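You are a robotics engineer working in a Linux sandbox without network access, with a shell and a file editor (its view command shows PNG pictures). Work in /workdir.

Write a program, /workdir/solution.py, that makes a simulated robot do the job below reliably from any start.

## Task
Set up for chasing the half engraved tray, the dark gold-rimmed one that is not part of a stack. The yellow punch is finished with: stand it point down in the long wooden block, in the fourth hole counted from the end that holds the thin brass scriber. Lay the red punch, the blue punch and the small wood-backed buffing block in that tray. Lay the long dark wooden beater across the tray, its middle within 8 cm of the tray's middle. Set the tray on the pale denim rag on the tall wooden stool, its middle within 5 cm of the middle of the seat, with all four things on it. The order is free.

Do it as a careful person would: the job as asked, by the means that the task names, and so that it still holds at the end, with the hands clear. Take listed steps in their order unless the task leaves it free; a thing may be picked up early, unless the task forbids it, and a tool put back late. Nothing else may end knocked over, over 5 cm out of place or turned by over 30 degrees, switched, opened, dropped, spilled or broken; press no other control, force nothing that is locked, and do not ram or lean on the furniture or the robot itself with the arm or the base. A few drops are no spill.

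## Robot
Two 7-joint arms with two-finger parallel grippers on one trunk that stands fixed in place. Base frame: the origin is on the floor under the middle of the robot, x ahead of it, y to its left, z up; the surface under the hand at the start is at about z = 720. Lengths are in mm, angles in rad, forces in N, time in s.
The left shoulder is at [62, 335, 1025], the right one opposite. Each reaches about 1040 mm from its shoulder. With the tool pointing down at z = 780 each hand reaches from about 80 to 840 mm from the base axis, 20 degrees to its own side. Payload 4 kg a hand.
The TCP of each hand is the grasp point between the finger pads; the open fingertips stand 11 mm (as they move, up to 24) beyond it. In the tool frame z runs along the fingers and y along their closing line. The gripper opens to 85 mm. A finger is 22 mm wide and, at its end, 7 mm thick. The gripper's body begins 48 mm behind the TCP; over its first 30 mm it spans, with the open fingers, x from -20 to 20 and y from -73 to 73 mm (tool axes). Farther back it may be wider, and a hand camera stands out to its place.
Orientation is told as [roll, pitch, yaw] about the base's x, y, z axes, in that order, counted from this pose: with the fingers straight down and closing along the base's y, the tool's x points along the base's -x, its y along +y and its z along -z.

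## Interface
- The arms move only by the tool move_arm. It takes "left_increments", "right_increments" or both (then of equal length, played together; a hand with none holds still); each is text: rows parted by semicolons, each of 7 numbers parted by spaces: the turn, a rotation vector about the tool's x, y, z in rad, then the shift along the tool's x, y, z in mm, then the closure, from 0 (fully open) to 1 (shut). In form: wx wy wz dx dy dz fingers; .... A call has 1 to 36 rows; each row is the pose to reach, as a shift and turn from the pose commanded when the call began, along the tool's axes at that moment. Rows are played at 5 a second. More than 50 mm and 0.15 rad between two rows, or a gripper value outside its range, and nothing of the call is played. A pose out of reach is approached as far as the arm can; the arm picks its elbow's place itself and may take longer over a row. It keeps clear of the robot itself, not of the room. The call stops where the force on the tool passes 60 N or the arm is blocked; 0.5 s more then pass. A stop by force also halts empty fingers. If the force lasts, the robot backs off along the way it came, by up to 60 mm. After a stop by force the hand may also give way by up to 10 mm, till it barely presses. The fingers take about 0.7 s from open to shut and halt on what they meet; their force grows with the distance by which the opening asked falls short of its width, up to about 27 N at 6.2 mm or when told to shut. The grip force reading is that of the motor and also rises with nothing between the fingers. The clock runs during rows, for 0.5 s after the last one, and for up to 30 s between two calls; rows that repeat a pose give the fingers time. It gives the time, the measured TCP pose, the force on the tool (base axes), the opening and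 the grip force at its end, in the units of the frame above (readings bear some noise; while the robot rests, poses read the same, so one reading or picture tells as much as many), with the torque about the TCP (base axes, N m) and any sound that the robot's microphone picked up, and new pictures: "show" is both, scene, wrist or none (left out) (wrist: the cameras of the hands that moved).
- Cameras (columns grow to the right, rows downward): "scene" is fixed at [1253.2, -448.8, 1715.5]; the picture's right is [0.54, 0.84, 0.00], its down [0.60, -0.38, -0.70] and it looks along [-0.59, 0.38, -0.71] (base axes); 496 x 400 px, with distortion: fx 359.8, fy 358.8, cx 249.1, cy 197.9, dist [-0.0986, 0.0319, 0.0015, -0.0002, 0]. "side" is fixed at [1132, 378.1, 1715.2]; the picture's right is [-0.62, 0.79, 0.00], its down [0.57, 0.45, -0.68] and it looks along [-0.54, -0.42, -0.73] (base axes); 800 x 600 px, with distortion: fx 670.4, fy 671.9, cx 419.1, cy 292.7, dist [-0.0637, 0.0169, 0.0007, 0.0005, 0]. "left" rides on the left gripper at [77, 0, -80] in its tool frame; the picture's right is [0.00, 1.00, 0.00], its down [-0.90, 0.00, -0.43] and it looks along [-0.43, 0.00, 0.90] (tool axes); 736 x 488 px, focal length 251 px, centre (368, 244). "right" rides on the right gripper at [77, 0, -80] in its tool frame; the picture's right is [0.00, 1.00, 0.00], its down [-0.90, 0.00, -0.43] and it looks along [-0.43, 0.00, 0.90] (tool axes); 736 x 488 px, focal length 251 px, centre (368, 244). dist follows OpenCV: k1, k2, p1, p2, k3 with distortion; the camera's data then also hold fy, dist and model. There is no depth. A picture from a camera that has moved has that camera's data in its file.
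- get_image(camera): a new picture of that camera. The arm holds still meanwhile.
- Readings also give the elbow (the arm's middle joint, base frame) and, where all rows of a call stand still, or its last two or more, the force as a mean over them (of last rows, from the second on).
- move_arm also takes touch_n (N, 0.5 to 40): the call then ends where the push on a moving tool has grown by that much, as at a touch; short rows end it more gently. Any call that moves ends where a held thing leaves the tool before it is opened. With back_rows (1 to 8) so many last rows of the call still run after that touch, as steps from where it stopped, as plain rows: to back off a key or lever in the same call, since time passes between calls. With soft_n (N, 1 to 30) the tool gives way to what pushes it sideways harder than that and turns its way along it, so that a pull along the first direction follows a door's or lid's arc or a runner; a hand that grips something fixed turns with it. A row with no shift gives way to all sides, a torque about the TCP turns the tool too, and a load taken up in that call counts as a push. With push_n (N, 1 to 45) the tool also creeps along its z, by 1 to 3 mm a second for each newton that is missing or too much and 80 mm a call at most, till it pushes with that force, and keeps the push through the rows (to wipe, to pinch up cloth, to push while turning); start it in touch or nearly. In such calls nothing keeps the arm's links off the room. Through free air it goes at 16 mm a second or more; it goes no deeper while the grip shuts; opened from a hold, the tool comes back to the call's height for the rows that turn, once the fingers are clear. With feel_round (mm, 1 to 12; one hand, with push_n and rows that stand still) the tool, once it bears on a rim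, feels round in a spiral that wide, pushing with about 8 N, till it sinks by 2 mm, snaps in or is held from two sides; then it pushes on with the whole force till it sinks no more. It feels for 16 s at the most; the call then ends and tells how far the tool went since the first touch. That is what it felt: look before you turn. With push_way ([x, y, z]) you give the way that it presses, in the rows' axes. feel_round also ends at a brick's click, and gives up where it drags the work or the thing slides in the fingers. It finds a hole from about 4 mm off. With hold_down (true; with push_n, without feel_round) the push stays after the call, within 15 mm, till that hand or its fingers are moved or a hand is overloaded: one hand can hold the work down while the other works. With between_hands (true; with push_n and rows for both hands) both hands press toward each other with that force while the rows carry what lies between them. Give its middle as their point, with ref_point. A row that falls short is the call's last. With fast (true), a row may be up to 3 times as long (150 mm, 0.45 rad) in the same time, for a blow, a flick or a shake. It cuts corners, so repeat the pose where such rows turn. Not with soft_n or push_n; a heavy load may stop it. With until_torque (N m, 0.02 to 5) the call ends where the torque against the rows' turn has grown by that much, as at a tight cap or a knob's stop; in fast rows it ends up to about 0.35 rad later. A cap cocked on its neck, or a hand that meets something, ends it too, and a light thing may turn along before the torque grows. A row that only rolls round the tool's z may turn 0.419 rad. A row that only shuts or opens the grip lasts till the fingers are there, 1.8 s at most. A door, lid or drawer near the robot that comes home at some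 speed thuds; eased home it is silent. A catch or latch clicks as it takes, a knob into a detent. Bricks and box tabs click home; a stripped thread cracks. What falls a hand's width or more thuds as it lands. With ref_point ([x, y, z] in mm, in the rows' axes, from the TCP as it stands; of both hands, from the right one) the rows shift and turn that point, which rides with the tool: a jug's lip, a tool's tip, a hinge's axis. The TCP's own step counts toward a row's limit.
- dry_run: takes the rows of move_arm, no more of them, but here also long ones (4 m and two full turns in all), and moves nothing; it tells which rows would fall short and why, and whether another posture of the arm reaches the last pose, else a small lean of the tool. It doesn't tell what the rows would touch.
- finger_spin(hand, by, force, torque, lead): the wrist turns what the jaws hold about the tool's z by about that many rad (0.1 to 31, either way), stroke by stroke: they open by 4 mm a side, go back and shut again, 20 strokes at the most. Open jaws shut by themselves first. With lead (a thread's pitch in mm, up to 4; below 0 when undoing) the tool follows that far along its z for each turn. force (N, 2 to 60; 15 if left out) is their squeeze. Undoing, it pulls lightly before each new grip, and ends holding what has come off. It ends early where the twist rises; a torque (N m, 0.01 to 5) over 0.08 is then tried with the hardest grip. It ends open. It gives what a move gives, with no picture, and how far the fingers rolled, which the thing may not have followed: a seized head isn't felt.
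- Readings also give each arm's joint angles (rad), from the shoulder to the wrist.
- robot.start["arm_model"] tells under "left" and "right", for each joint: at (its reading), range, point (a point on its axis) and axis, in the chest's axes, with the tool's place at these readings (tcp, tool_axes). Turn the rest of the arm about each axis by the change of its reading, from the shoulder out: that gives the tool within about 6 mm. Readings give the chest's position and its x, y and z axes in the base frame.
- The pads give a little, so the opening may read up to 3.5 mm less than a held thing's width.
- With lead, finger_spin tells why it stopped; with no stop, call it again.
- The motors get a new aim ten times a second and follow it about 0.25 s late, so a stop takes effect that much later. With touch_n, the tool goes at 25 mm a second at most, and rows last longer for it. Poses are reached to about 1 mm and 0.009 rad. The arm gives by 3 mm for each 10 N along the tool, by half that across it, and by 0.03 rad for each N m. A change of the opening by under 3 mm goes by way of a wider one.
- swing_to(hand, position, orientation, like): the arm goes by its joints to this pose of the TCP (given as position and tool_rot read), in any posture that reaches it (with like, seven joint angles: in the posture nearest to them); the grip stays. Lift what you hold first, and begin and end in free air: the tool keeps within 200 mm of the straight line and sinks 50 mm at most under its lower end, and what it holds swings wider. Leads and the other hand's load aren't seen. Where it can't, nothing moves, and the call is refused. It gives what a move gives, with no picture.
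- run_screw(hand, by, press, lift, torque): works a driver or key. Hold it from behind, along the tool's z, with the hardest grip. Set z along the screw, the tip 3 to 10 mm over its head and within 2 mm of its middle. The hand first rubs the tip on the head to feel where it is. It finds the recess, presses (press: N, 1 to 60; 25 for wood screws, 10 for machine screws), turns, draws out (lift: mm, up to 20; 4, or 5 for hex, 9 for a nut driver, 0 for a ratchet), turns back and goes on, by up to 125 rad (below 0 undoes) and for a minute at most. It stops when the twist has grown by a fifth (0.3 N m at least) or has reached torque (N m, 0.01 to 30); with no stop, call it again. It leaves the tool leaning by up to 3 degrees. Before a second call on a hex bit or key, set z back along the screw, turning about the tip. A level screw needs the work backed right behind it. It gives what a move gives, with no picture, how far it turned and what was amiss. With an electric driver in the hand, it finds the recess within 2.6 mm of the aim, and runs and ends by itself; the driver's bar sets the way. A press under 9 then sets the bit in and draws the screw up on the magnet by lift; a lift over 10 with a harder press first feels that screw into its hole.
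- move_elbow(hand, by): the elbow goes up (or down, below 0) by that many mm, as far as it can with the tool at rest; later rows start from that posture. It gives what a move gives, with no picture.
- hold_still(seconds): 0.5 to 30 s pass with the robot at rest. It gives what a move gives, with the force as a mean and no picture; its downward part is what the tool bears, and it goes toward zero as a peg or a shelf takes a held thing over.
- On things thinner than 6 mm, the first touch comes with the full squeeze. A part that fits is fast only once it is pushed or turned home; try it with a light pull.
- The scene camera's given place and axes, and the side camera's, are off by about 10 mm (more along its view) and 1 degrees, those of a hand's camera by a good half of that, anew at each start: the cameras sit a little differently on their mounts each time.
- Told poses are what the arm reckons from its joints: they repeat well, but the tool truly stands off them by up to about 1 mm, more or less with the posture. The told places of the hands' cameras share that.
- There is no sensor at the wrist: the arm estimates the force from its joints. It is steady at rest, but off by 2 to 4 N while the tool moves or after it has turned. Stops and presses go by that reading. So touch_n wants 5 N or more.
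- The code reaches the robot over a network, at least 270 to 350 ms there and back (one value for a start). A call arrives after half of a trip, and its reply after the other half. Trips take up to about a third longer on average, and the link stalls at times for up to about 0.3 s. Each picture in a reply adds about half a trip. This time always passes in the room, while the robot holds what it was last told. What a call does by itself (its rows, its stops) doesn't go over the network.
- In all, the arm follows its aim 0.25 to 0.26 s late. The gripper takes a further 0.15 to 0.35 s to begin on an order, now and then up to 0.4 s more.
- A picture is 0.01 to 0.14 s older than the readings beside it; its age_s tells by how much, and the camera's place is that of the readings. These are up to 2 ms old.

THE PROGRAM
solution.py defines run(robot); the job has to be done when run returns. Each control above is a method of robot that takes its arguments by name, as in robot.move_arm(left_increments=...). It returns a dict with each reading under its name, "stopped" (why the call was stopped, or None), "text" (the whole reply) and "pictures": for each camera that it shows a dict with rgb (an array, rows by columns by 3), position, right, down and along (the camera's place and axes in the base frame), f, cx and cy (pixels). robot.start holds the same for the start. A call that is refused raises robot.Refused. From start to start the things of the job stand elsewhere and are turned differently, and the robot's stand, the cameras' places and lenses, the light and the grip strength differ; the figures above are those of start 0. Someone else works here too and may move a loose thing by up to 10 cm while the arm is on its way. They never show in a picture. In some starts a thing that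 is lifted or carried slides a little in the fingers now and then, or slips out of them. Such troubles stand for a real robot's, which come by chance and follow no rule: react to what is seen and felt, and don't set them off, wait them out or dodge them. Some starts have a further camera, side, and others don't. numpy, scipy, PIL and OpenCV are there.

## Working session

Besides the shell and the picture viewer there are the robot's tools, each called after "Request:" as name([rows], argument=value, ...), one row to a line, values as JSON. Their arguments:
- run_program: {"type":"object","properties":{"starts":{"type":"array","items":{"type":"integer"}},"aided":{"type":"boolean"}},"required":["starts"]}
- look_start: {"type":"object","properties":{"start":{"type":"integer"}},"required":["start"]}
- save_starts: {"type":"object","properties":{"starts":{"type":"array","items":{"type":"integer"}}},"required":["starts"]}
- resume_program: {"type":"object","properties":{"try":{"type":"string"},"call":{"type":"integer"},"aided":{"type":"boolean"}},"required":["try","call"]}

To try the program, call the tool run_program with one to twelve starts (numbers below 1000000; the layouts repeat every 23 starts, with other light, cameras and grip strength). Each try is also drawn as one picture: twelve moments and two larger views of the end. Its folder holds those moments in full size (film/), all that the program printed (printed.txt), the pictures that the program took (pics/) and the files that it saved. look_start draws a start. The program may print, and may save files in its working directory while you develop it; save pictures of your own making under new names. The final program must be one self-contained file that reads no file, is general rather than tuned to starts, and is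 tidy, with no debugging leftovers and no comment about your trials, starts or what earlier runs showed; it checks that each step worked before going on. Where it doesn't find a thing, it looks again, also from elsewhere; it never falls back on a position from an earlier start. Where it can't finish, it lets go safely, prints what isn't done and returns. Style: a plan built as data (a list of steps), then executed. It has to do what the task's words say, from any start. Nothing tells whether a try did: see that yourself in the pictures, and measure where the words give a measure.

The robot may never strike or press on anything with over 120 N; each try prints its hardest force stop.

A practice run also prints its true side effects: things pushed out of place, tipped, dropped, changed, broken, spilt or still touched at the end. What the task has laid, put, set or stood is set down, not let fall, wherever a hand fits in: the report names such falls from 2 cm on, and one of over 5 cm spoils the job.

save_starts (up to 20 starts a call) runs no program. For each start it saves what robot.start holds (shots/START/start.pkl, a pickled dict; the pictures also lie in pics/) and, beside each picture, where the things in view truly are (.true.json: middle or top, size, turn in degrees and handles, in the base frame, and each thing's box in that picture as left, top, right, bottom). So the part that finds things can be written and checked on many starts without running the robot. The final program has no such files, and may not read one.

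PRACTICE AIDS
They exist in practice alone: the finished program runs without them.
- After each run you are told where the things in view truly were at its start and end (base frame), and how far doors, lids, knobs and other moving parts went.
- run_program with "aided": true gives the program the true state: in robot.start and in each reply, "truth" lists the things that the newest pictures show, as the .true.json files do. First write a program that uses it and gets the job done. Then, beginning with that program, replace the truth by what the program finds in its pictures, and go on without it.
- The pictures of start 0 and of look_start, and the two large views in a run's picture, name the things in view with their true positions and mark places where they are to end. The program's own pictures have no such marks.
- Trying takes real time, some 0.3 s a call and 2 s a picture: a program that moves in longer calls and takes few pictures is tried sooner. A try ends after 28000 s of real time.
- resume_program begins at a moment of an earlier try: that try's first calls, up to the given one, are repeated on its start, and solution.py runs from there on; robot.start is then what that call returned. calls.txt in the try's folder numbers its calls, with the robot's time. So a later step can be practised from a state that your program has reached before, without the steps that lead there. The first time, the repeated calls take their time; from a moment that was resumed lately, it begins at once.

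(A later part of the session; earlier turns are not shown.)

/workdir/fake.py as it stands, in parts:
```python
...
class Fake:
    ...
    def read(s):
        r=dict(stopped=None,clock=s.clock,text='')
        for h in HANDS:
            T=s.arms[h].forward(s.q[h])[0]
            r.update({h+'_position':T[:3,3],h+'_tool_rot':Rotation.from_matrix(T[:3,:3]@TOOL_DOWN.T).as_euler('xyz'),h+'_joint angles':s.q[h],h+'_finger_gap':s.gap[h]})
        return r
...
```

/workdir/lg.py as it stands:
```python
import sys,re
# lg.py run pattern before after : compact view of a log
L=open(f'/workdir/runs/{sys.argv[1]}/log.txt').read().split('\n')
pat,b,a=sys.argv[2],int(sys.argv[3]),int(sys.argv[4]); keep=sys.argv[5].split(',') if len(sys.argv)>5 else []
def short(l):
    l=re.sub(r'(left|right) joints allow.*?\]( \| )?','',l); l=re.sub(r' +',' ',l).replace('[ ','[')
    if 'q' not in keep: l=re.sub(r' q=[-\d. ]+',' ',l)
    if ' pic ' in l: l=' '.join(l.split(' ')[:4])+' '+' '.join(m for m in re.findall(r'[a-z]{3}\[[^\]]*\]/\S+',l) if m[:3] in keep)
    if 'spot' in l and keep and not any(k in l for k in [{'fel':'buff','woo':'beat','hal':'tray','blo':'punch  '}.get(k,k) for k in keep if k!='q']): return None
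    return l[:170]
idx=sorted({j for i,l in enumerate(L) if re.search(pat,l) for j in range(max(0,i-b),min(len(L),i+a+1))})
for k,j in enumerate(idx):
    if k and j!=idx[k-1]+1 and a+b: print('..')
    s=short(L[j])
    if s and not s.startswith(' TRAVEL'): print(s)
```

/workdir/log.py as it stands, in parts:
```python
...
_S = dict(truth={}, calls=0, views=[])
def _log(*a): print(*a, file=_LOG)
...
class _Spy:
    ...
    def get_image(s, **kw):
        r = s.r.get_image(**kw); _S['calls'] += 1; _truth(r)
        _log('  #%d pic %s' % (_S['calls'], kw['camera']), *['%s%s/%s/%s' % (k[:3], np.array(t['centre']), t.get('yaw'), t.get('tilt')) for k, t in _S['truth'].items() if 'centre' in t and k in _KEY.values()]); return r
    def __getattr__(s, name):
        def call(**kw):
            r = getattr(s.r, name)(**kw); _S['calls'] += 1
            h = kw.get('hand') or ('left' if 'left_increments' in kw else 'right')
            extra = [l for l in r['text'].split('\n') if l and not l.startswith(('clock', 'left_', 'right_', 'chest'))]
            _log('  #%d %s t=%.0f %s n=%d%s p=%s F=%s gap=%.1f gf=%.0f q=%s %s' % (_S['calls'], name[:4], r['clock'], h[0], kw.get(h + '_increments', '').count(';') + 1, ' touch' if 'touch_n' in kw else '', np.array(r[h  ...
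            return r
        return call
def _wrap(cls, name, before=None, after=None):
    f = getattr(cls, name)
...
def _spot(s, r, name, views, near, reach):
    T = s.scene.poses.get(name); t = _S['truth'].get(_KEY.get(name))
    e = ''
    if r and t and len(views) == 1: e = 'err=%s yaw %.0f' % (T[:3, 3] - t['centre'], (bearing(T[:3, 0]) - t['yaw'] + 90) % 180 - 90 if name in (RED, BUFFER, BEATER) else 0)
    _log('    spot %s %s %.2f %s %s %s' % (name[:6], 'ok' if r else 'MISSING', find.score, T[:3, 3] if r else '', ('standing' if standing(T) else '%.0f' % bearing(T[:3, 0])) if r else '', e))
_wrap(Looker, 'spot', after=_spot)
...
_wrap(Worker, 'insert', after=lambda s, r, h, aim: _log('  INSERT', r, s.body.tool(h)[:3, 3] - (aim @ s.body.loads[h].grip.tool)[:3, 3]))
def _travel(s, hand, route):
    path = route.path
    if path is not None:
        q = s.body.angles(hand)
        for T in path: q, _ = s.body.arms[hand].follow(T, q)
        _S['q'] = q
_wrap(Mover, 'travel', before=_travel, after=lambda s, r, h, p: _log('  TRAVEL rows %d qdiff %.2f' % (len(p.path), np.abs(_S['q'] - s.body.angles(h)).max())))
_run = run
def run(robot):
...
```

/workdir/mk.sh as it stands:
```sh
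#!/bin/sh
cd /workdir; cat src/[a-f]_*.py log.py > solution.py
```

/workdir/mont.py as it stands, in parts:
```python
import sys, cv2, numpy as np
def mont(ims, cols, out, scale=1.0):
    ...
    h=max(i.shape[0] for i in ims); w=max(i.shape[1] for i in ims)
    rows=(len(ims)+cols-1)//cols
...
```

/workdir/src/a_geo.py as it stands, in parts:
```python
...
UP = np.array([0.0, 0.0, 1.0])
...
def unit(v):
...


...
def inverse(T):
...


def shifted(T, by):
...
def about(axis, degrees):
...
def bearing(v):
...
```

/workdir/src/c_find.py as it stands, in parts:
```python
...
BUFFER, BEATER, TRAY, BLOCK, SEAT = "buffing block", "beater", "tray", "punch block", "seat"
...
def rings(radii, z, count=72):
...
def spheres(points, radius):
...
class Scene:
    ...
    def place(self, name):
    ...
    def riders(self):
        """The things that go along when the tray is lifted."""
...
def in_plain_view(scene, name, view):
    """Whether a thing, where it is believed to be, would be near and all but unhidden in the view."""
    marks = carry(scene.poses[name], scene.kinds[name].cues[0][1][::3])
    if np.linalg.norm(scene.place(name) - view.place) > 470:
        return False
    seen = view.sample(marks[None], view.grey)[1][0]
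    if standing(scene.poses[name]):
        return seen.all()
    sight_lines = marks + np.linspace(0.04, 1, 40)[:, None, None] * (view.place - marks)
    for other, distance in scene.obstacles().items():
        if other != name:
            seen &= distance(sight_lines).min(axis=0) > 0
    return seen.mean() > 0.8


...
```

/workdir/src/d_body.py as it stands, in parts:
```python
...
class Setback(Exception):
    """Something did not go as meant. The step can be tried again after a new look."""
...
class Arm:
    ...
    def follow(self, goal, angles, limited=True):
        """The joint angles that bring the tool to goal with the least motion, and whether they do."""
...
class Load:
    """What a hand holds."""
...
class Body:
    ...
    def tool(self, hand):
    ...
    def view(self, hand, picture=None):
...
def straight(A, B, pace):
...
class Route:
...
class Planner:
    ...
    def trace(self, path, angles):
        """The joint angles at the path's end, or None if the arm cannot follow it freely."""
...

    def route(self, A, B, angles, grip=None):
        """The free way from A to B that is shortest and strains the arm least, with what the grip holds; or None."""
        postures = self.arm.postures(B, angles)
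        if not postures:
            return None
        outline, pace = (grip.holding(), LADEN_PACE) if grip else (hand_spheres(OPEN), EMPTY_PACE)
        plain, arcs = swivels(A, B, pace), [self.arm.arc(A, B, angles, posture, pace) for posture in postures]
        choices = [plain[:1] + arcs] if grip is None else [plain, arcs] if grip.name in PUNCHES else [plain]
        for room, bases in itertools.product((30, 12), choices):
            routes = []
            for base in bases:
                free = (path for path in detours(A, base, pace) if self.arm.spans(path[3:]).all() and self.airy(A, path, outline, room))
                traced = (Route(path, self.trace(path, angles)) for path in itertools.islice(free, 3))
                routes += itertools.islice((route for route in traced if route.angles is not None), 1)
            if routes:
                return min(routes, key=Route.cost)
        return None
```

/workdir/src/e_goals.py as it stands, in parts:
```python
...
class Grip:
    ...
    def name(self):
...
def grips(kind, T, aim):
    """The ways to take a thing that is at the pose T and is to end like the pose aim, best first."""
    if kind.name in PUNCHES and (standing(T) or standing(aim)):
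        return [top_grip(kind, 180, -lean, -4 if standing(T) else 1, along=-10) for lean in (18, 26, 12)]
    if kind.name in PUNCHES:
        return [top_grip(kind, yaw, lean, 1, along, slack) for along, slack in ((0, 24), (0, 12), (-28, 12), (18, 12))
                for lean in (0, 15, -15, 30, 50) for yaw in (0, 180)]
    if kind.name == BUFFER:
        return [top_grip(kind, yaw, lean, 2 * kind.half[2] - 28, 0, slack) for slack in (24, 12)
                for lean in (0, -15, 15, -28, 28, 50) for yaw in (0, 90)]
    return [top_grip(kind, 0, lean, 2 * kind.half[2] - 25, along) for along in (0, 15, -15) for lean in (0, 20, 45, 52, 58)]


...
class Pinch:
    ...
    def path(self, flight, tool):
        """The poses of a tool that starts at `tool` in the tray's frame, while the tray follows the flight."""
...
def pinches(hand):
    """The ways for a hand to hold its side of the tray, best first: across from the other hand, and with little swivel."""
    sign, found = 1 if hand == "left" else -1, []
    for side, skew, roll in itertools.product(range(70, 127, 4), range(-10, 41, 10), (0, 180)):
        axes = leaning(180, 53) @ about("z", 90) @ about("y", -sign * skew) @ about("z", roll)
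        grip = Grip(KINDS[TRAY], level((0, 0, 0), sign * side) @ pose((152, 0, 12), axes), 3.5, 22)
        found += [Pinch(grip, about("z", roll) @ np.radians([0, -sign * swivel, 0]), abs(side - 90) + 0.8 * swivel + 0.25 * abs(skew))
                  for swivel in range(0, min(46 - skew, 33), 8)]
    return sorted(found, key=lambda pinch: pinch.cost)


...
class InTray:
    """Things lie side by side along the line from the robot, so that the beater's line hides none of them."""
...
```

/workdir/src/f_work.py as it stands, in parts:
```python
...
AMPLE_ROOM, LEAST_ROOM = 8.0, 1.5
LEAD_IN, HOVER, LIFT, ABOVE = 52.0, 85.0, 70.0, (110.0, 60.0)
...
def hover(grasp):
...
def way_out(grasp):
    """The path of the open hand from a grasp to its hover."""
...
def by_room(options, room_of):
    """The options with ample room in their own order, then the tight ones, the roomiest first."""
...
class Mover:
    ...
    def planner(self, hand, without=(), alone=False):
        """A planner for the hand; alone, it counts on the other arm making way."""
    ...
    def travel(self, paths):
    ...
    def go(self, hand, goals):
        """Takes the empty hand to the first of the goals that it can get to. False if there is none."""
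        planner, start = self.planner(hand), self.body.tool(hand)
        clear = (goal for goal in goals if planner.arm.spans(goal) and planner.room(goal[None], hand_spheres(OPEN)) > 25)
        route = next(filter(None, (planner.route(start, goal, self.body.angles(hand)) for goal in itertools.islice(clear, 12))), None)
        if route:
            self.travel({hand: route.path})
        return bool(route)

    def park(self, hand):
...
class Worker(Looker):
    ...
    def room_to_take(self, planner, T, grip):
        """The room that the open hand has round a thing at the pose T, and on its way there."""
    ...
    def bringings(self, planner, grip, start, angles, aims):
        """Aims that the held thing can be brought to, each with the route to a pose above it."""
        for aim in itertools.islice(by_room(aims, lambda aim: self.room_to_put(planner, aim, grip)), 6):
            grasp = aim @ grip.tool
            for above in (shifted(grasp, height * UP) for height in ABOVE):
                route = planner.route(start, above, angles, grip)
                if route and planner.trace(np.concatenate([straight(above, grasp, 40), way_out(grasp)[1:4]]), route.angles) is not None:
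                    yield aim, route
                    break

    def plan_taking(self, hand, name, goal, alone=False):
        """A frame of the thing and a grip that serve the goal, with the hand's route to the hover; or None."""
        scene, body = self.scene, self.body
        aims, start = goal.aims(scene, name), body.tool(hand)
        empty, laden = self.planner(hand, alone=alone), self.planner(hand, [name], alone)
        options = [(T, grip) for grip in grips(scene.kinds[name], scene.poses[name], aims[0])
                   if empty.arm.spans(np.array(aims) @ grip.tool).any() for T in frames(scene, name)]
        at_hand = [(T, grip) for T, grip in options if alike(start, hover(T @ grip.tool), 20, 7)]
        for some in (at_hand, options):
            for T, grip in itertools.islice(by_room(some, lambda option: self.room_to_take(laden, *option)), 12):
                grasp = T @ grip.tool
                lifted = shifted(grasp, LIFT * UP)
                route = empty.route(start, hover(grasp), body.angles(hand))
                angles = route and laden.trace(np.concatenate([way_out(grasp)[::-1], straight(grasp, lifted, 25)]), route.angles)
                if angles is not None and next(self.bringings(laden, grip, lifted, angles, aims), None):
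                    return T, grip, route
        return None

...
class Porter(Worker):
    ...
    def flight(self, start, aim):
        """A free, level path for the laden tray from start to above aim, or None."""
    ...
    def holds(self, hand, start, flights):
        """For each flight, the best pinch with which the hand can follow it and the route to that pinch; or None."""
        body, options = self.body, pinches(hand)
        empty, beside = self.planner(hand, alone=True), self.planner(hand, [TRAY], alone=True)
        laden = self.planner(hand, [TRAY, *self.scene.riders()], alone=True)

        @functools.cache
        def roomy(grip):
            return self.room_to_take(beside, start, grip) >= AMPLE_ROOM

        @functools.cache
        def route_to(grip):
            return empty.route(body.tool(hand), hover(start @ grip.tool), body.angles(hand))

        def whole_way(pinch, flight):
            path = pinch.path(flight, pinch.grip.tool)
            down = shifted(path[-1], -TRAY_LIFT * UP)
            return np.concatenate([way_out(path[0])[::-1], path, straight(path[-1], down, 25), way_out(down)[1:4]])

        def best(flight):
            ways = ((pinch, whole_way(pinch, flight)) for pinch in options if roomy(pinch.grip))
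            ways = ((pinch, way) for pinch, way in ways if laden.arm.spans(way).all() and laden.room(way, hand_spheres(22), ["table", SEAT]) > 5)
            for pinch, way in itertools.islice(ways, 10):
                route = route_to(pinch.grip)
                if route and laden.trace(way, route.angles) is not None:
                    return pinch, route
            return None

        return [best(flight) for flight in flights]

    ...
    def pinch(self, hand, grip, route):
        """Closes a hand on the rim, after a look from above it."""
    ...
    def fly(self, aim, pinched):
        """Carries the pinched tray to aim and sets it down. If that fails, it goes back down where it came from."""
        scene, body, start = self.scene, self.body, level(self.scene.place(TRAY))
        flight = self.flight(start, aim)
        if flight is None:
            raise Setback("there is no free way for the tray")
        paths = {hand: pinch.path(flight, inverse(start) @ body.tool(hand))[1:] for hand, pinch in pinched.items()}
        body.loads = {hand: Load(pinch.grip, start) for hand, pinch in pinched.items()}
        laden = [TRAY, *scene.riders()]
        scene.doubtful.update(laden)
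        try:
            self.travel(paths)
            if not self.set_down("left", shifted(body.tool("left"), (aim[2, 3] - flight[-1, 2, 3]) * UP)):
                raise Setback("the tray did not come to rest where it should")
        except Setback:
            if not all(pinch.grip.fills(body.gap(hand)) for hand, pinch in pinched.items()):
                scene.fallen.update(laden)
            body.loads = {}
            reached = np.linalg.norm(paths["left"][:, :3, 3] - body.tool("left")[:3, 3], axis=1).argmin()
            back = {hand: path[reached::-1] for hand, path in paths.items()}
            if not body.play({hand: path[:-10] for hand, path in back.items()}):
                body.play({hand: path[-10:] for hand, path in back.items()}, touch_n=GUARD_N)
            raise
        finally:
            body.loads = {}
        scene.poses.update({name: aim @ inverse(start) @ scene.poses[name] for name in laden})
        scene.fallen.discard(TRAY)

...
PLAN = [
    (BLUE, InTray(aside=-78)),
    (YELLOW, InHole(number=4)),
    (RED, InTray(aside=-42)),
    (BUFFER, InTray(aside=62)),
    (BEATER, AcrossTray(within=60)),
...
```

```bash
cd /workdir; cat > ed.py <<'E'
def sub(p,*pairs):
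    s=open(p).read()
    for a,b in pairs:
        assert s.count(a)==1,(p,a,s.count(a)); s=s.replace(a,b)
    open(p,'w').write(s)
def between(p,a,b,new):
    s=open(p).read(); i=s.index(a); j=s.index(b,i); open(p,'w').write(s[:i]+new+s[j:])
A,B,C,D,E,F=['src/'+n for n in 'a_geo.py b_view.py c_find.py d_body.py e_goals.py f_work.py'.split()]
E
python - <<'E'
from ed import *
between(D,'    def route(self','        outline, pace = ','''    def routes(self, A, B, angles, grip=None):
        """Free ways from A to B, with what the grip holds. The shortest that strains the arm least comes first."""
        postures = self.arm.postures(B, angles)
        if not postures:
            return []
''')
sub(D,('''                return min(routes, key=Route.cost)
        return None
''','''                return sorted(routes, key=Route.cost)
        return []
'''))
sub(F,('''        route = next(filter(None, (planner.route(start, goal, self.body.angles(hand)) for goal in itertools.islice(clear, 12))), None)
        if route:
            self.travel({hand: route.path})
        return bool(route)
''','''        for goal in itertools.islice(clear, 12):
            for route in planner.routes(start, goal, self.body.angles(hand)):
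                self.travel({hand: route.path})
                return True
        return False
'''),
('''            for above in (shifted(grasp, height * UP) for height in ABOVE):
                route = planner.route(start, above, angles, grip)
                if route and planner.trace(np.concatenate([straight(above, grasp, 40), way_out(grasp)[1:4]]), route.angles) is not None:
                    yield aim, route
                    break
''','''            routes = (route for height in ABOVE for route in planner.routes(start, shifted(grasp, height * UP), angles, grip)
                      if planner.trace(np.concatenate([straight(route.path[-1], grasp, 40), way_out(grasp)[1:4]]), route.angles) is not None)
            if route := next(routes, None):
                yield aim, route
'''),
('''                route = empty.route(start, hover(grasp), body.angles(hand))
                angles = route and laden.trace(np.concatenate([way_out(grasp)[::-1], straight(grasp, lifted, 25)]), route.angles)
                if angles is not None and next(self.bringings(laden, grip, lifted, angles, aims), None):
                    return T, grip, route
''','''                for route in empty.routes(start, hover(grasp), body.angles(hand)):
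                    angles = laden.trace(np.concatenate([way_out(grasp)[::-1], straight(grasp, lifted, 25)]), route.angles)
                    if angles is not None and next(self.bringings(laden, grip, lifted, angles, aims), None):
                        return T, grip, route
'''),
('''        @functools.cache
        def roomy(grip):
            return self.room_to_take(beside, start, grip) >= AMPLE_ROOM

        @functools.cache
        def route_to(grip):
            return empty.route(body.tool(hand), hover(start @ grip.tool), body.angles(hand))
''','''        @functools.cache
        def room(grip):
            return self.room_to_take(beside, start, grip)

        @functools.cache
        def routes(grip):
            return empty.routes(body.tool(hand), hover(start @ grip.tool), body.angles(hand))
'''),
('''for pinch in options if roomy(pinch.grip))''','''for pinch in by_room(options, lambda pinch: room(pinch.grip)))'''),
('''                route = route_to(pinch.grip)
                if route and laden.trace(way, route.angles) is not None:
                    return pinch, route
''','''                for route in routes(pinch.grip):
                    if laden.trace(way, route.angles) is not None:
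                        return pinch, route
'''),
('''        flight = self.flight(start, aim)
        if flight is None:
            raise Setback("there is no free way for the tray")
        paths = {hand: pinch.path(flight, inverse(start) @ body.tool(hand))[1:] for hand, pinch in pinched.items()}
        body.loads = {hand: Load(pinch.grip, start) for hand, pinch in pinched.items()}
        laden = [TRAY, *scene.riders()]
''','''        flight, laden = self.flight(start, aim), [TRAY, *scene.riders()]
        if flight is None:
            raise Setback("there is no free way for the tray")
        paths = {hand: pinch.path(flight, inverse(start) @ body.tool(hand))[1:] for hand, pinch in pinched.items()}
        if any(self.planner(hand, laden, alone=True).trace(path, body.angles(hand)) is None for hand, path in paths.items()):
            raise Setback("an arm could not follow the tray from the posture that it is in")
        body.loads = {hand: Load(pinch.grip, start) for hand, pinch in pinched.items()}
'''))
sub(E,('abs(side - 90) + 0.8 * swivel + 0.25 * abs(skew)','abs(side - 90) + 1.2 * swivel + 0.25 * abs(skew)'),('range(0, min(46 - skew, 33), 8)','range(0, min(43 - skew, 33), 6)'))
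E
sh fall.sh | sed 's/blue.*beat/ /'
```

```text
1 0 t=264 cpu=13   r 177/l0 >169 [3s d=0 side110/sk10/sw12/in side-90/sk-30/sw12/out]
1 1 t=261 cpu=14   r -12/l0 >-0 [3s d=-10 side110/sk10/sw30/in side-94/sk-30/sw6/out]
1 2 t=258 cpu=16   r 6/l0 >-12 [3s d=0 side118/sk-10/sw12/out side-94/sk-30/sw0/out]
1 3 t=269 cpu=12   r -165/l0 >-5 [3s d=0 side110/sk10/sw12/in side-94/sk-30/sw12/out]
1 4 t=255 cpu=14   r 15/l0 >-5 [3s d=0 side110/sk10/sw12/in side-94/sk-30/sw12/out]
1 5 t=263 cpu=35   r -0/l0 >-12 [2s d=0 side118/sk-10/sw12/out side-94/sk-30/sw0/out]
1 6 t=266 cpu=18   r 68/l0 >174 [3s d=0 side114/sk-10/sw18/out side-90/sk-30/sw6/out]
1 7 t=270 cpu=14   r -155/l0 >174 [3s d=0 side118/sk-10/sw12/out side-90/sk-30/sw6/out]
1 8 t=260 cpu=13   r -42/l0 >-12 [2s d=0 side118/sk-10/sw12/out side-94/sk-30/sw0/out]
1 9 t=254 cpu=10   r 145/l0 >-180 [2s d=0 side118/sk-10/sw18/out side-94/sk-20/sw12/out]
1 10 t=268 cpu=10   r 7/l0 >-0 [3s d=-10 side118/sk-0/sw30/y+1 side-94/sk-30/sw6/out]
1 11 t=250 cpu=10   r 15/l0 >-6 [2s d=0 side118/sk-10/sw12/out side-90/sk-30/sw6/out]
1 12 t=260 cpu=13   r -42/l0 >-11 [3s d=0 side110/sk10/sw12/in side-90/sk-30/sw12/out]
1 13 t=266 cpu=13   r -154/l0 >0 [3s d=0 side118/sk-10/sw18/out side-94/sk-20/sw12/out]
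1 14 t=257 cpu=14   r -2/l0 >-11 [4s d=0 side110/sk10/sw12/in side-90/sk-30/sw12/out]
1 15 t=258 cpu=18   r -67/l0 >-6 [3s d=0 side118/sk-10/sw12/out side-90/sk-30/sw6/out]
1 16 t=269 cpu=17   r -173/l0 >-5 [3s d=0 side110/sk10/sw12/in side-94/sk-30/sw12/out]
1 17 t=264 cpu=18   r 29/l0 >0 [3s d=-10 side110/sk10/sw30/in side-94/sk-30/sw6/out]
1 18 t=267 cpu=15   r 161/l0 >180 [3s d=-10 side110/sk10/sw30/in side-94/sk-30/sw6/out]
1 19 t=260 cpu=14   r -11/l0 >-11 [4s d=0 side110/sk10/sw12/in side-90/sk-30/sw12/out]
1 20 t=274 cpu=15   r -158/l0 >-0 [3s d=0 side118/sk-10/sw18/out side-94/sk-20/sw12/out]
1 21 t=256 cpu=12   r 164/l0 >169 [3s d=0 side110/sk10/sw12/in side-90/sk-30/sw12/out]
1 22 t=271 cpu=10   r -154/l0 >-5 [2s d=0 side110/sk10/sw12/in side-94/sk-30/sw12/out]
```

```bash
cd /workdir; python - <<'E'
from ed import *
between('log.py','def _travel(','_run = run','''def _travel(s, paths):
    _S['q'] = {}
    for hand, path in paths.items():
        q = s.body.angles(hand)
        for T in path: q, _ = s.body.arms[hand].follow(T, q)
        _S['q'][hand] = q
_wrap(Mover, 'travel', before=_travel, after=lambda s, r, p: _log('  TRAVEL qdiff', *['%.2f' % np.abs(q - s.body.angles(h)).max() for h, q in _S['q'].items()]))
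def _pd(p):
    T = p.grip.tool; side = bearing(T[:3, 3]); L = about('z', -side) @ T[:3, :3]
    return 'side%.0f/sk%.0f/sw%.0f' % (side, np.degrees(np.arcsin(-L[1, 2])), np.degrees(np.linalg.norm(p.swivel)))
_wrap(Porter, 'plan_carrying', after=lambda s, r, g: _log('  CARRYPLAN', r and (r[0][:3, 3], '%.0f' % bearing(r[0][:3, 0]), [_pd(p) for p, _ in r[1].values()])))
''')
between('log.py',"            h = kw.get('hand')","            return r\n        return call",'''            extra = [l for l in r['text'].split('\\n') if l and not l.startswith(('clock', 'left_', 'right_', 'chest'))]
            for h in [kw['hand']] if 'hand' in kw else [h for h in HANDS if h + '_increments' in kw]:
              _log('  #%d %s t=%.0f %s n=%d%s p=%s F=%s gap=%.1f gf=%.0f q=%s %s' % (_S['calls'], name[:4], r['clock'], h[0], kw.get(h + '_increments', '').count(';') + 1, ' touch' if 'touch_n' in kw else '', np.array(r[h + '_position']), np.array(r[h + '_wrist_force']), r[h + '_finger_gap'], r[h + '_finger_force'], ' '.join('%.2f' % v for v in r[h + '_joint angles']), ' | '.join(e[:90] for e in extra)))
''')
sub('log.py',("name[:6], 'ok'","'block' if name == BLOCK else name[:6], 'ok'"))
sub('lg.py',(",'blo':'punch  '",""))
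E
./mk.sh; python -c "import solution"
```

```text
(no output)
```

Request:
run_program(starts=[14], aided=true)

```text
start 14: the program ran to its end; ended at 356 s after 125 calls; force stops 0; side effects: none; picture: runs/014_start14/film.png
truly, at the start (base frame, mm): yellow dot punch middle [502.0, -100.0, 737.0], turned -90.0 degrees; third hole from the left in the punch block top [530.0, 220.0, 728.0], turned -90.0 degrees; red scale punch middle [342.0, 120.0, 726.0], turned 0.0 degrees; half engraved tray middle [530.0, -100.0, 741.0], turned -90.0 degrees; blue ring punch middle [530.0, 260.0, 776.0], turned -90.0 degrees; felt buffing block middle [347.0, 225.0, 737.0], turned -125.0 degrees; wooden beater middle [613.0, -334.0, 735.0], turned -2.0 degrees; seat of the work stool top [945.0, 132.0, 1076.0], turned -90.0 degrees
truly, at the end (base frame, mm): yellow dot punch middle [532.0, 222.0, 776.0], turned 30.0 degrees; third hole from the left in the punch block top [530.0, 220.0, 728.0], turned -90.0 degrees; red scale punch middle [931.0, 99.0, 1092.0], turned -10.0 degrees; half engraved tray middle [934.0, 126.0, 1096.0], turned -92.0 degrees; blue ring punch middle [923.0, 53.0, 1093.0], turned 80.0 degrees; felt buffing block middle [951.0, 187.0, 1103.0], turned 168.0 degrees; wooden beater middle [935.0, 115.0, 1130.0], turned -13.0 degrees; seat of the work stool top [945.0, 132.0, 1076.0], turned -90.0 degrees; knotted plastic bag middle [384.0, 495.0, 740.0]; plain tray middle [672.0, 537.0, 952.0], turned 36.0 degrees; plain tray middle [677.0, 550.0, 974.0], turned -162.0 degrees; plain tray middle [675.0, 544.0, 963.0], turned -72.0 degrees; plain tray middle [670.0, 535.0, 941.0], turned -90.0 degrees; plain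 tray middle [667.0, 533.0, 930.0], turned 36.0 degrees; plain tray middle [667.0, 530.0, 918.0], turned 72.0 degrees; plain tray middle [666.0, 531.0, 907.0], turned 144.0 degrees
Done.
```

```bash
cd /workdir; python lg.py 014_start14 'CARRYPLAN' 0 60 hal,red,blu,fel,woo | cut -c1-135; python lg.py 014_start14 'STEP|SETBACK|LOWER|INSERT|SURVEY|MISSING' 0 0 | cut -c1-100
```

```text
 CARRYPLAN (array([936.5, 123.3, 1096. ]), '0', ['side110/sk10/sw12', 'side-98/sk-30/sw6'])
 #97 move t=285 l n=24 p=[456.8 81.8 867.5] F=[1.5 -5.6 -0.5] gap=21.6 gf=0 
 #98 pic left red[527. -129. 737.]/-10.0/90 hal[530. -100. 741.]/-90.0/0 blu[520. -175. 737.]/79.0/90 fel[542. -39. 748.]/169.0/0 woo[5
 spot tray ok 0.21 [529.1 -96.9 739.8] 0 err=[-0.9 3.1 -1.2] yaw 0
 spot buffin ok 0.57 [529.6 -30.9 746.8] 168 err=[-12.4 8.1 -1.2] yaw -1
 spot beater ok 0.79 [541.9 -121.7 775.3] -11 err=[11.9 -8.7 0.3] yaw -0
 #99 move t=288 l n=5 p=[455. 81.2 782.2] F=[0.2 -4.9 0.5] gap=21.6 gf=0 
 #100 move t=291 l n=11 touch p=[476.9 45.7 752.1] F=[1.9 1.4 -0.4] gap=21.6 gf=0 
 #101 move t=293 l n=1 p=[477.6 44.4 754.1] F=[2. -2. 2.2] gap=4.4 gf=18 
 CLOSE tray True tool-grasp [0.5 -1.6 2.3] z [43. -67.7 -59.7]
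 #102 move t=296 r n=12 p=[478.7 -280. 863.7] F=[1. -0.7 0.7] gap=21.6 gf=0 
 #103 pic right red[527. -129. 737.]/-12.0/90 hal[530. -100. 741.]/-90.0/0 blu[519. -174. 737.]/79.0/90 fel[542. -39. 748.]/169.0/0 woo
 spot tray ok 0.42 [529.4 -99.8 739.8] 0 err=[-0.6 0.2 -1.2] yaw 0
 spot red pu ok 0.78 [527.1 -126.7 736.3] -13 err=[0.1 2.3 -0.7] yaw -1
 #104 move t=299 r n=5 p=[478.4 -280.8 779.1] F=[0.2 0.6 -1.5] gap=21.6 gf=0 
 #105 move t=302 r n=11 touch p=[508. -250.9 751.4] F=[1.3 -0.3 1.2] gap=21.6 gf=0 
 #106 move t=303 r n=1 p=[508.1 -249.8 752.7] F=[0.5 3. 3.5] gap=3.5 gf=16 
 CLOSE tray True tool-grasp [-0.2 0.5 0.9] z [59.3 61. -52.6]
 #107 move t=309 l n=24 p=[508.1 45.1 1099.6] F=[0.2 -3.8 -6.2] gap=4.4 gf=18 
 #107 move t=309 r n=24 p=[540.1 -250.1 1097.6] F=[0. 5.7 -3.6] gap=3.3 gf=16 
 #108 move t=315 l n=24 p=[838. 237.7 1154.8] F=[1.4 -5. -4.9] gap=4.4 gf=17 
 #108 move t=315 r n=24 p=[869.4 -55.9 1154. ] F=[-0.4 4.9 -4.7] gap=3.3 gf=16 
 #109 move t=316 l n=3 p=[882.7 267.6 1155.9] F=[2.1 -6.3 -5.1] gap=4.4 gf=17 
 #109 move t=316 r n=3 p=[914.8 -25.6 1154.7] F=[-0.5 5.7 -5. ] gap=3.3 gf=16 
 #110 move t=319 l n=8 touch p=[884.1 267.6 1118.8] F=[-0.5 -4.4 -2.5] gap=4.4 gf=18 
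 #110 move t=319 r n=8 touch p=[915.4 -25.7 1117.5] F=[-0.5 4.8 -6.6] gap=3.3 gf=16 
 #111 move t=322 l n=12 touch p=[881.9 267.5 1108.8] F=[1.2 1.9 -1.2] gap=4.4 gf=17 stopped in row 12 (left hand): the force on the too
 #111 move t=322 r n=12 touch p=[913.4 -25.9 1108.1] F=[-0.2 1. -0.1] gap=3.3 gf=16 stopped in row 12 (left hand): the force on the too
 LOWER -2.1
 #112 move t=323 r n=1 p=[914.2 -25.8 1107.7] F=[-0.8 1.7 -1.2] gap=22.0 gf=0 
 #113 move t=326 r n=10 p=[878.6 -54.5 1218. ] F=[-0.6 -0.1 -0.4] gap=22.0 gf=0 
 #114 move t=328 l n=1 p=[882.7 267.6 1108.2] F=[-0.2 0.6 -0.8] gap=22.0 gf=0 
 #115 move t=331 l n=10 p=[850.7 297.1 1222.1] F=[0.9 0.2 -1.1] gap=22.0 gf=0 
 #116 move t=335 r n=17 p=[350. -431.2 1101.4] F=[-1.1 2.5 0.8] gap=22.0 gf=0 
 #117 move t=340 l n=20 p=[763. 164.5 1307.6] F=[1.2 4.7 -1.1] gap=85.1 gf=0 
 #118 pic left red[931. 99. 1092.]/-10.0/90 hal[934. 126. 1096.]/-92.0/0 blu[923. 53. 1093.]/80.0/90 fel[951. 187. 1103.]/168.0/0 woo[9
 spot tray ok 0.30 [933.7 126.9 1096. ] 0 err=[-0.3 0.9 0. ] yaw 0
 spot blue p ok 0.93 [924. 54.3 1092.5] -12 err=[1. 1.3 -0.5] yaw 0
 spot buffin ok 0.81 [947.6 188.4 1103. ] 170 err=[-3.4 1.4 0. ] yaw 2
 spot beater ok 1.07 [936.7 114.8 1130.9] -13 err=[1.7 -0.2 0.9] yaw 0
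STEP red punch cpu=53
 #119 move t=343 l n=2 p=[794.8 134.2 1255.5] F=[-0.1 5.6 -1.1] gap=85.1 gf=0 
 #120 pic left red[931. 99. 1092.]/-10.0/90 hal[934. 126. 1096.]/-92.0/0 blu[923. 53. 1093.]/80.0/90 fel[951. 187. 1103.]/168.0/0 woo[9
 spot blue p ok 0.94 [924.4 53.7 1092.5] -10 err=[1.4 0.7 -0.5] yaw 0
 spot buffin ok 0.78 [947.9 188.1 1103. ] 172 err=[-3.1 1.1 0. ] yaw 4
 spot beater ok 1.11 [939.3 114.2 1132. ] -12 err=[4.3 -0.8 2. ] yaw 1
 spot red pu MISSING 0.00 
 #121 move t=346 l n=3 p=[781.8 205.2 1321.5] F=[-0.2 4. 0.1] gap=85.1 gf=0 
 #122 pic left red[931. 99. 1092.]/-10.0/90 hal[934. 126. 1096.]/-92.0/0 blu[923. 53. 1093.]/80.0/90 fel[951. 187. 1103.]/168.0/0 woo[9
 spot blue p ok 0.88 [924.2 55. 1092.5] -12 err=[1.2 2. -0.5] yaw 0
 spot buffin ok 0.80 [946.8 188.9 1103. ] 167 err=[-4.2 1.9 0. ] yaw -1
 spot beater ok 1.05 [933.4 117.4 1132. ] 167 err=[-1.6 2.4 2. ] yaw 0
 spot red pu MISSING 0.15 
 #123 move t=350 l n=6 p=[746.8 81.3 1322.5] F=[0. 2.2 0.2] gap=85.1 gf=0 
SURVEY table 718.8 seat [936.5 123.3 1075. ] [193.9 113.8] stacks [array([666.3, 533. , 1007.5])] to
STEP blue punch cpu=14
 LOWER 5.8
STEP yellow punch cpu=17
 LOWER -0.5
 spot block MISSING 0.25 
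 INSERT True [0.5 -0.3 -3.8]
STEP red punch cpu=36
 LOWER -1.0
 LOWER 1.8
STEP buffing block cpu=39
 LOWER 0.8
STEP beater cpu=43
 LOWER -1.9
STEP tray cpu=47
 LOWER -2.1
STEP red punch cpu=53
 spot red pu MISSING 0.00 
 spot red pu MISSING 0.15 
```

View /workdir/runs/014_start14/film.png

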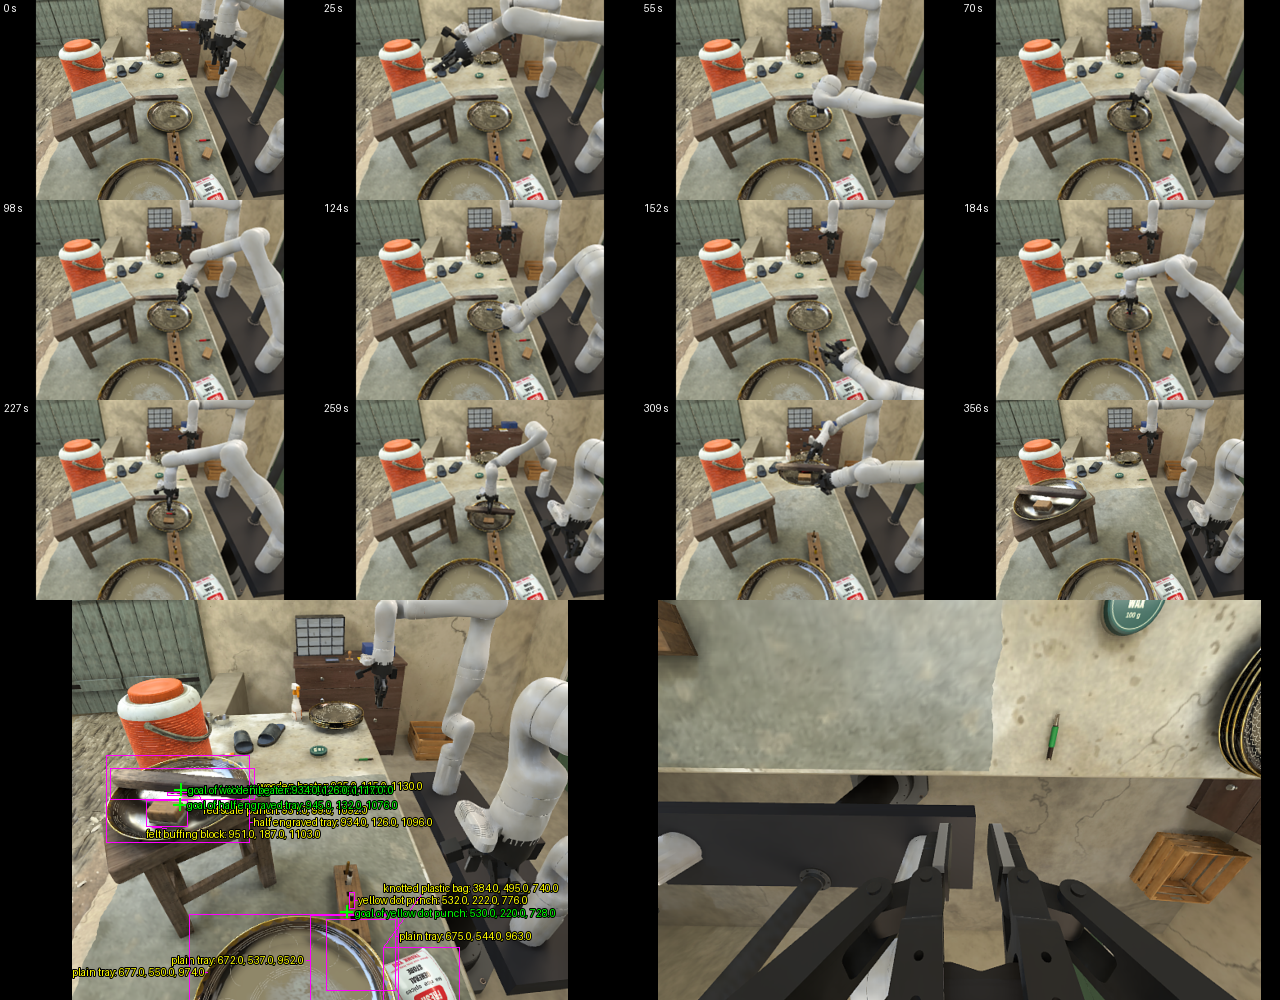

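```bash
cd /workdir; ls runs/014_start14/pics | grep png | tail -12 | tr '\n' ' '; grep -h "spot tray" runs/01[124]*/log.txt | awk '{print $4}' | sort | uniq -c | tr '\n' ' '; python - <<'E'
import cv2,glob
from mont import mont
fs=sorted(f for f in glob.glob('runs/014_start14/pics/*.png') if 'left' in f or 'right' in f)
print(len(fs)); mont([cv2.imread(f) for f in fs[-6:-2]],2,'v/a.png',1)
E
```

```text
089_left.png 096_left.png 103_left.png 106_right.png 113_right.png 122_left.png 124_left.png 130_right.png 147_left.png 149_left.png 152_left.png 154_left.png       1 0.07       1 0.09       1 0.10       1 0.14       2 0.16       1 0.19       1 0.21       1 0.22       3 0.25       3 0.26       6 0.27       3 0.28       3 0.29       5 0.30       1 0.31       3 0.32       2 0.35       3 0.36       1 0.37       2 0.38       3 0.40       1 0.42       2 0.44       2 0.46       3 0.47       2 0.48       1 0.50       3 0.52       3 0.53       1 0.54       2 0.56       1 0.57       1 0.58       3 0.59       1 0.60       3 0.61       2 0.63       1 0.64       2 0.65       1 0.67 30
```

View /workdir/v/a.png

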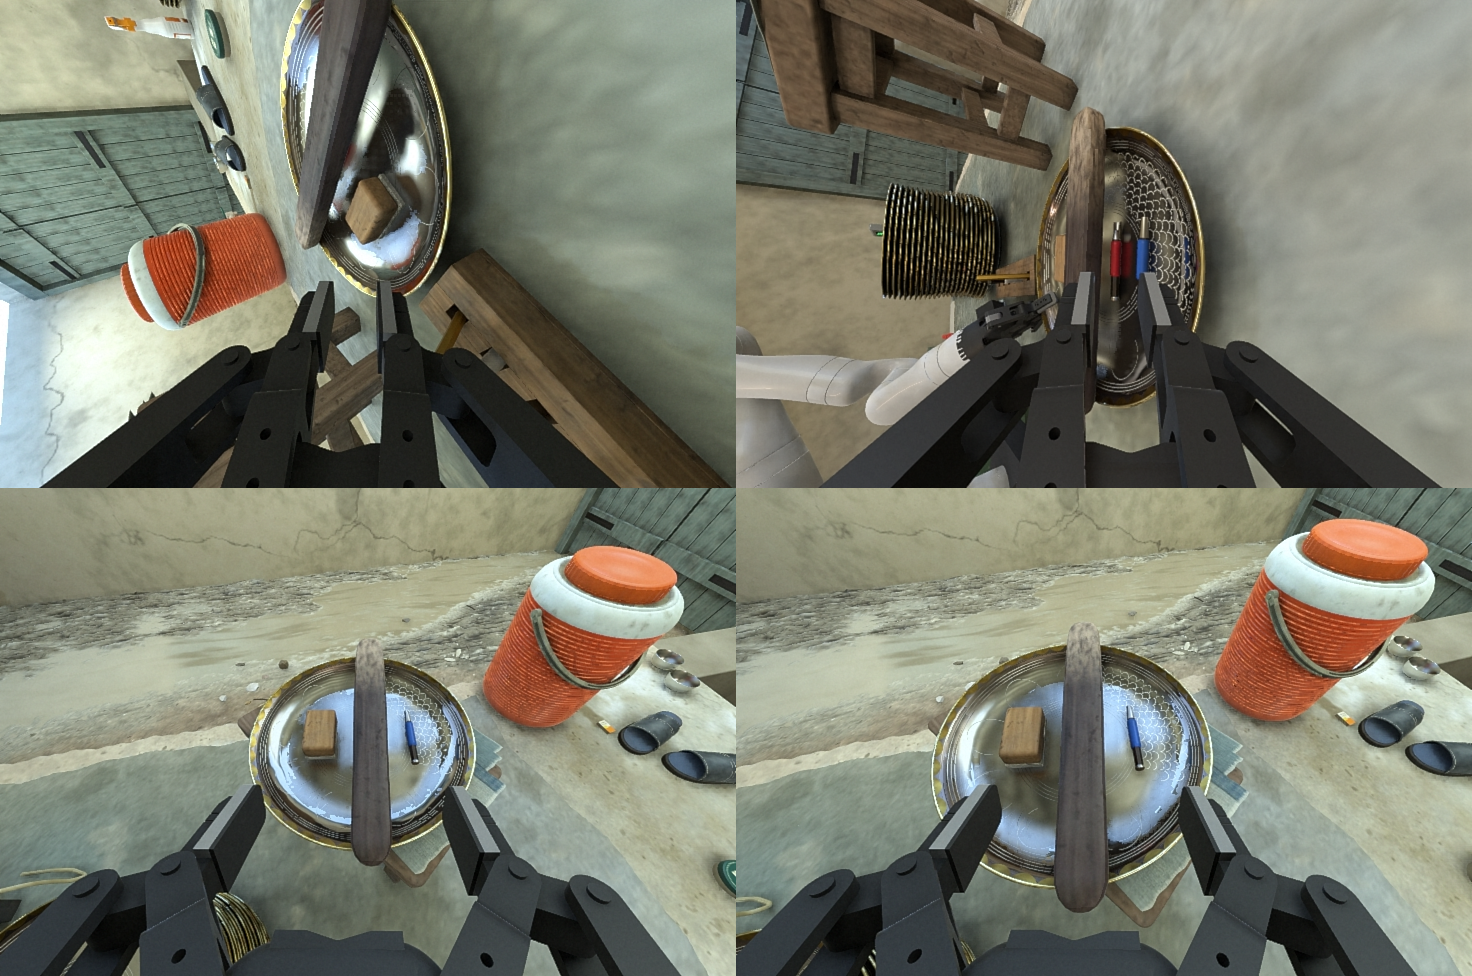

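```bash
cd /workdir; python - <<'E'
from ed import *
sub(F,('InTray(aside=-78)','InTray(aside=-86)'),('InTray(aside=-42)','InTray(aside=-48)'),('InTray(aside=62)','InTray(aside=72)'))
sub(E,('''2 * kind.half[2] - 25, along) for along in (0, 15, -15) for lean in (0, 20, 45, 52, 58)]''','''2 * kind.half[2] - 25, along, 18) for along in (0, 15, -15) for lean in (0, 20, 45, 52, 58)]'''))
sub(C,('''    if np.linalg.norm(scene.place(name) - view.place) > 470:
        return False
''','''    toward = view.place - scene.place(name)
    if np.linalg.norm(toward) > 470 or unit(toward)[2] < 0.6:
        return False
'''),('''], np.vstack([spheres(rings([r], z, 48), 8) for r, z in ((153, 13), (122, -3), (85, -12.5))]), least=0.2)'''[1:],''', np.vstack([spheres(rings([r], z, 48), 8) for r, z in ((153, 13), (122, -3), (85, -12.5))]), least=0.15)'''))
sub('log.py',('_run = run','''_REC = open('rec.pkl', 'wb')
def _view(s, r, hand, picture=None):
    r.index = len(_S['views']); _S['views'].append(1)
    _pickle.dump(('view', dict(index=r.index, hand=hand, blockers=r.blockers.astype(np.float32), truth=dict(_S['truth']), colour=r.camera.table_colour)), _REC); _REC.flush()
_wrap(Body, 'view', after=_view)
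def _pre(s, name, views, near, reach):
    c = s.scene
    _pickle.dump(('spot', dict(name=name, views=[v.index for v in views], near=near, reach=reach, mounts={h: k.mount.copy() for h, k in s.body.cameras.items()},
        halves={n: k.half for n, k in c.kinds.items()}, scene={k: v for k, v in vars(c).items() if k != 'kinds'})), _REC); _REC.flush()
_wrap(Looker, 'spot', before=_pre)
_run = run'''))
E
timeout 200 python fake.py 14 | grep put; ./mk.sh
```

```text
  put  [ 514.05 -184.51  737.5 ] >-11 [  0.  -86.   -3.5] [ 0.61  1.18 -0.8   1.21  1.2   1.02  1.68] t=50 cpu=2.3
  put  [530. 220. 776.] >-45 [-59.33 314.45  35.  ] [-1.23  1.74 -1.02  2.3   0.35 -0.39  1.61] t=97 cpu=4.0
  put  [ 522.21 -141.27  737.5 ] >-11 [  0.  -42.   -3.5] [ 0.62  1.18 -0.5   0.9   0.5   1.16 -0.85] t=126 cpu=5.6
  put  [543.35 -29.25 748.  ] >-11 [ 0. 72.  7.] [ 0.42  1.04 -0.46  1.22  0.48  0.99 -0.76] t=156 cpu=7.2
  put  [ 530. -100.  777.] >-11 [ 0.  0. 36.] [ 0.8   0.86  0.6   1.58 -0.58  0.89 -0.18] t=187 cpu=8.7
```

```bash
cd /workdir; sed -i 's/InTray(aside=-86)/InTray(aside=-90)/' src/f_work.py; ./mk.sh
```

```text
(no output)
```

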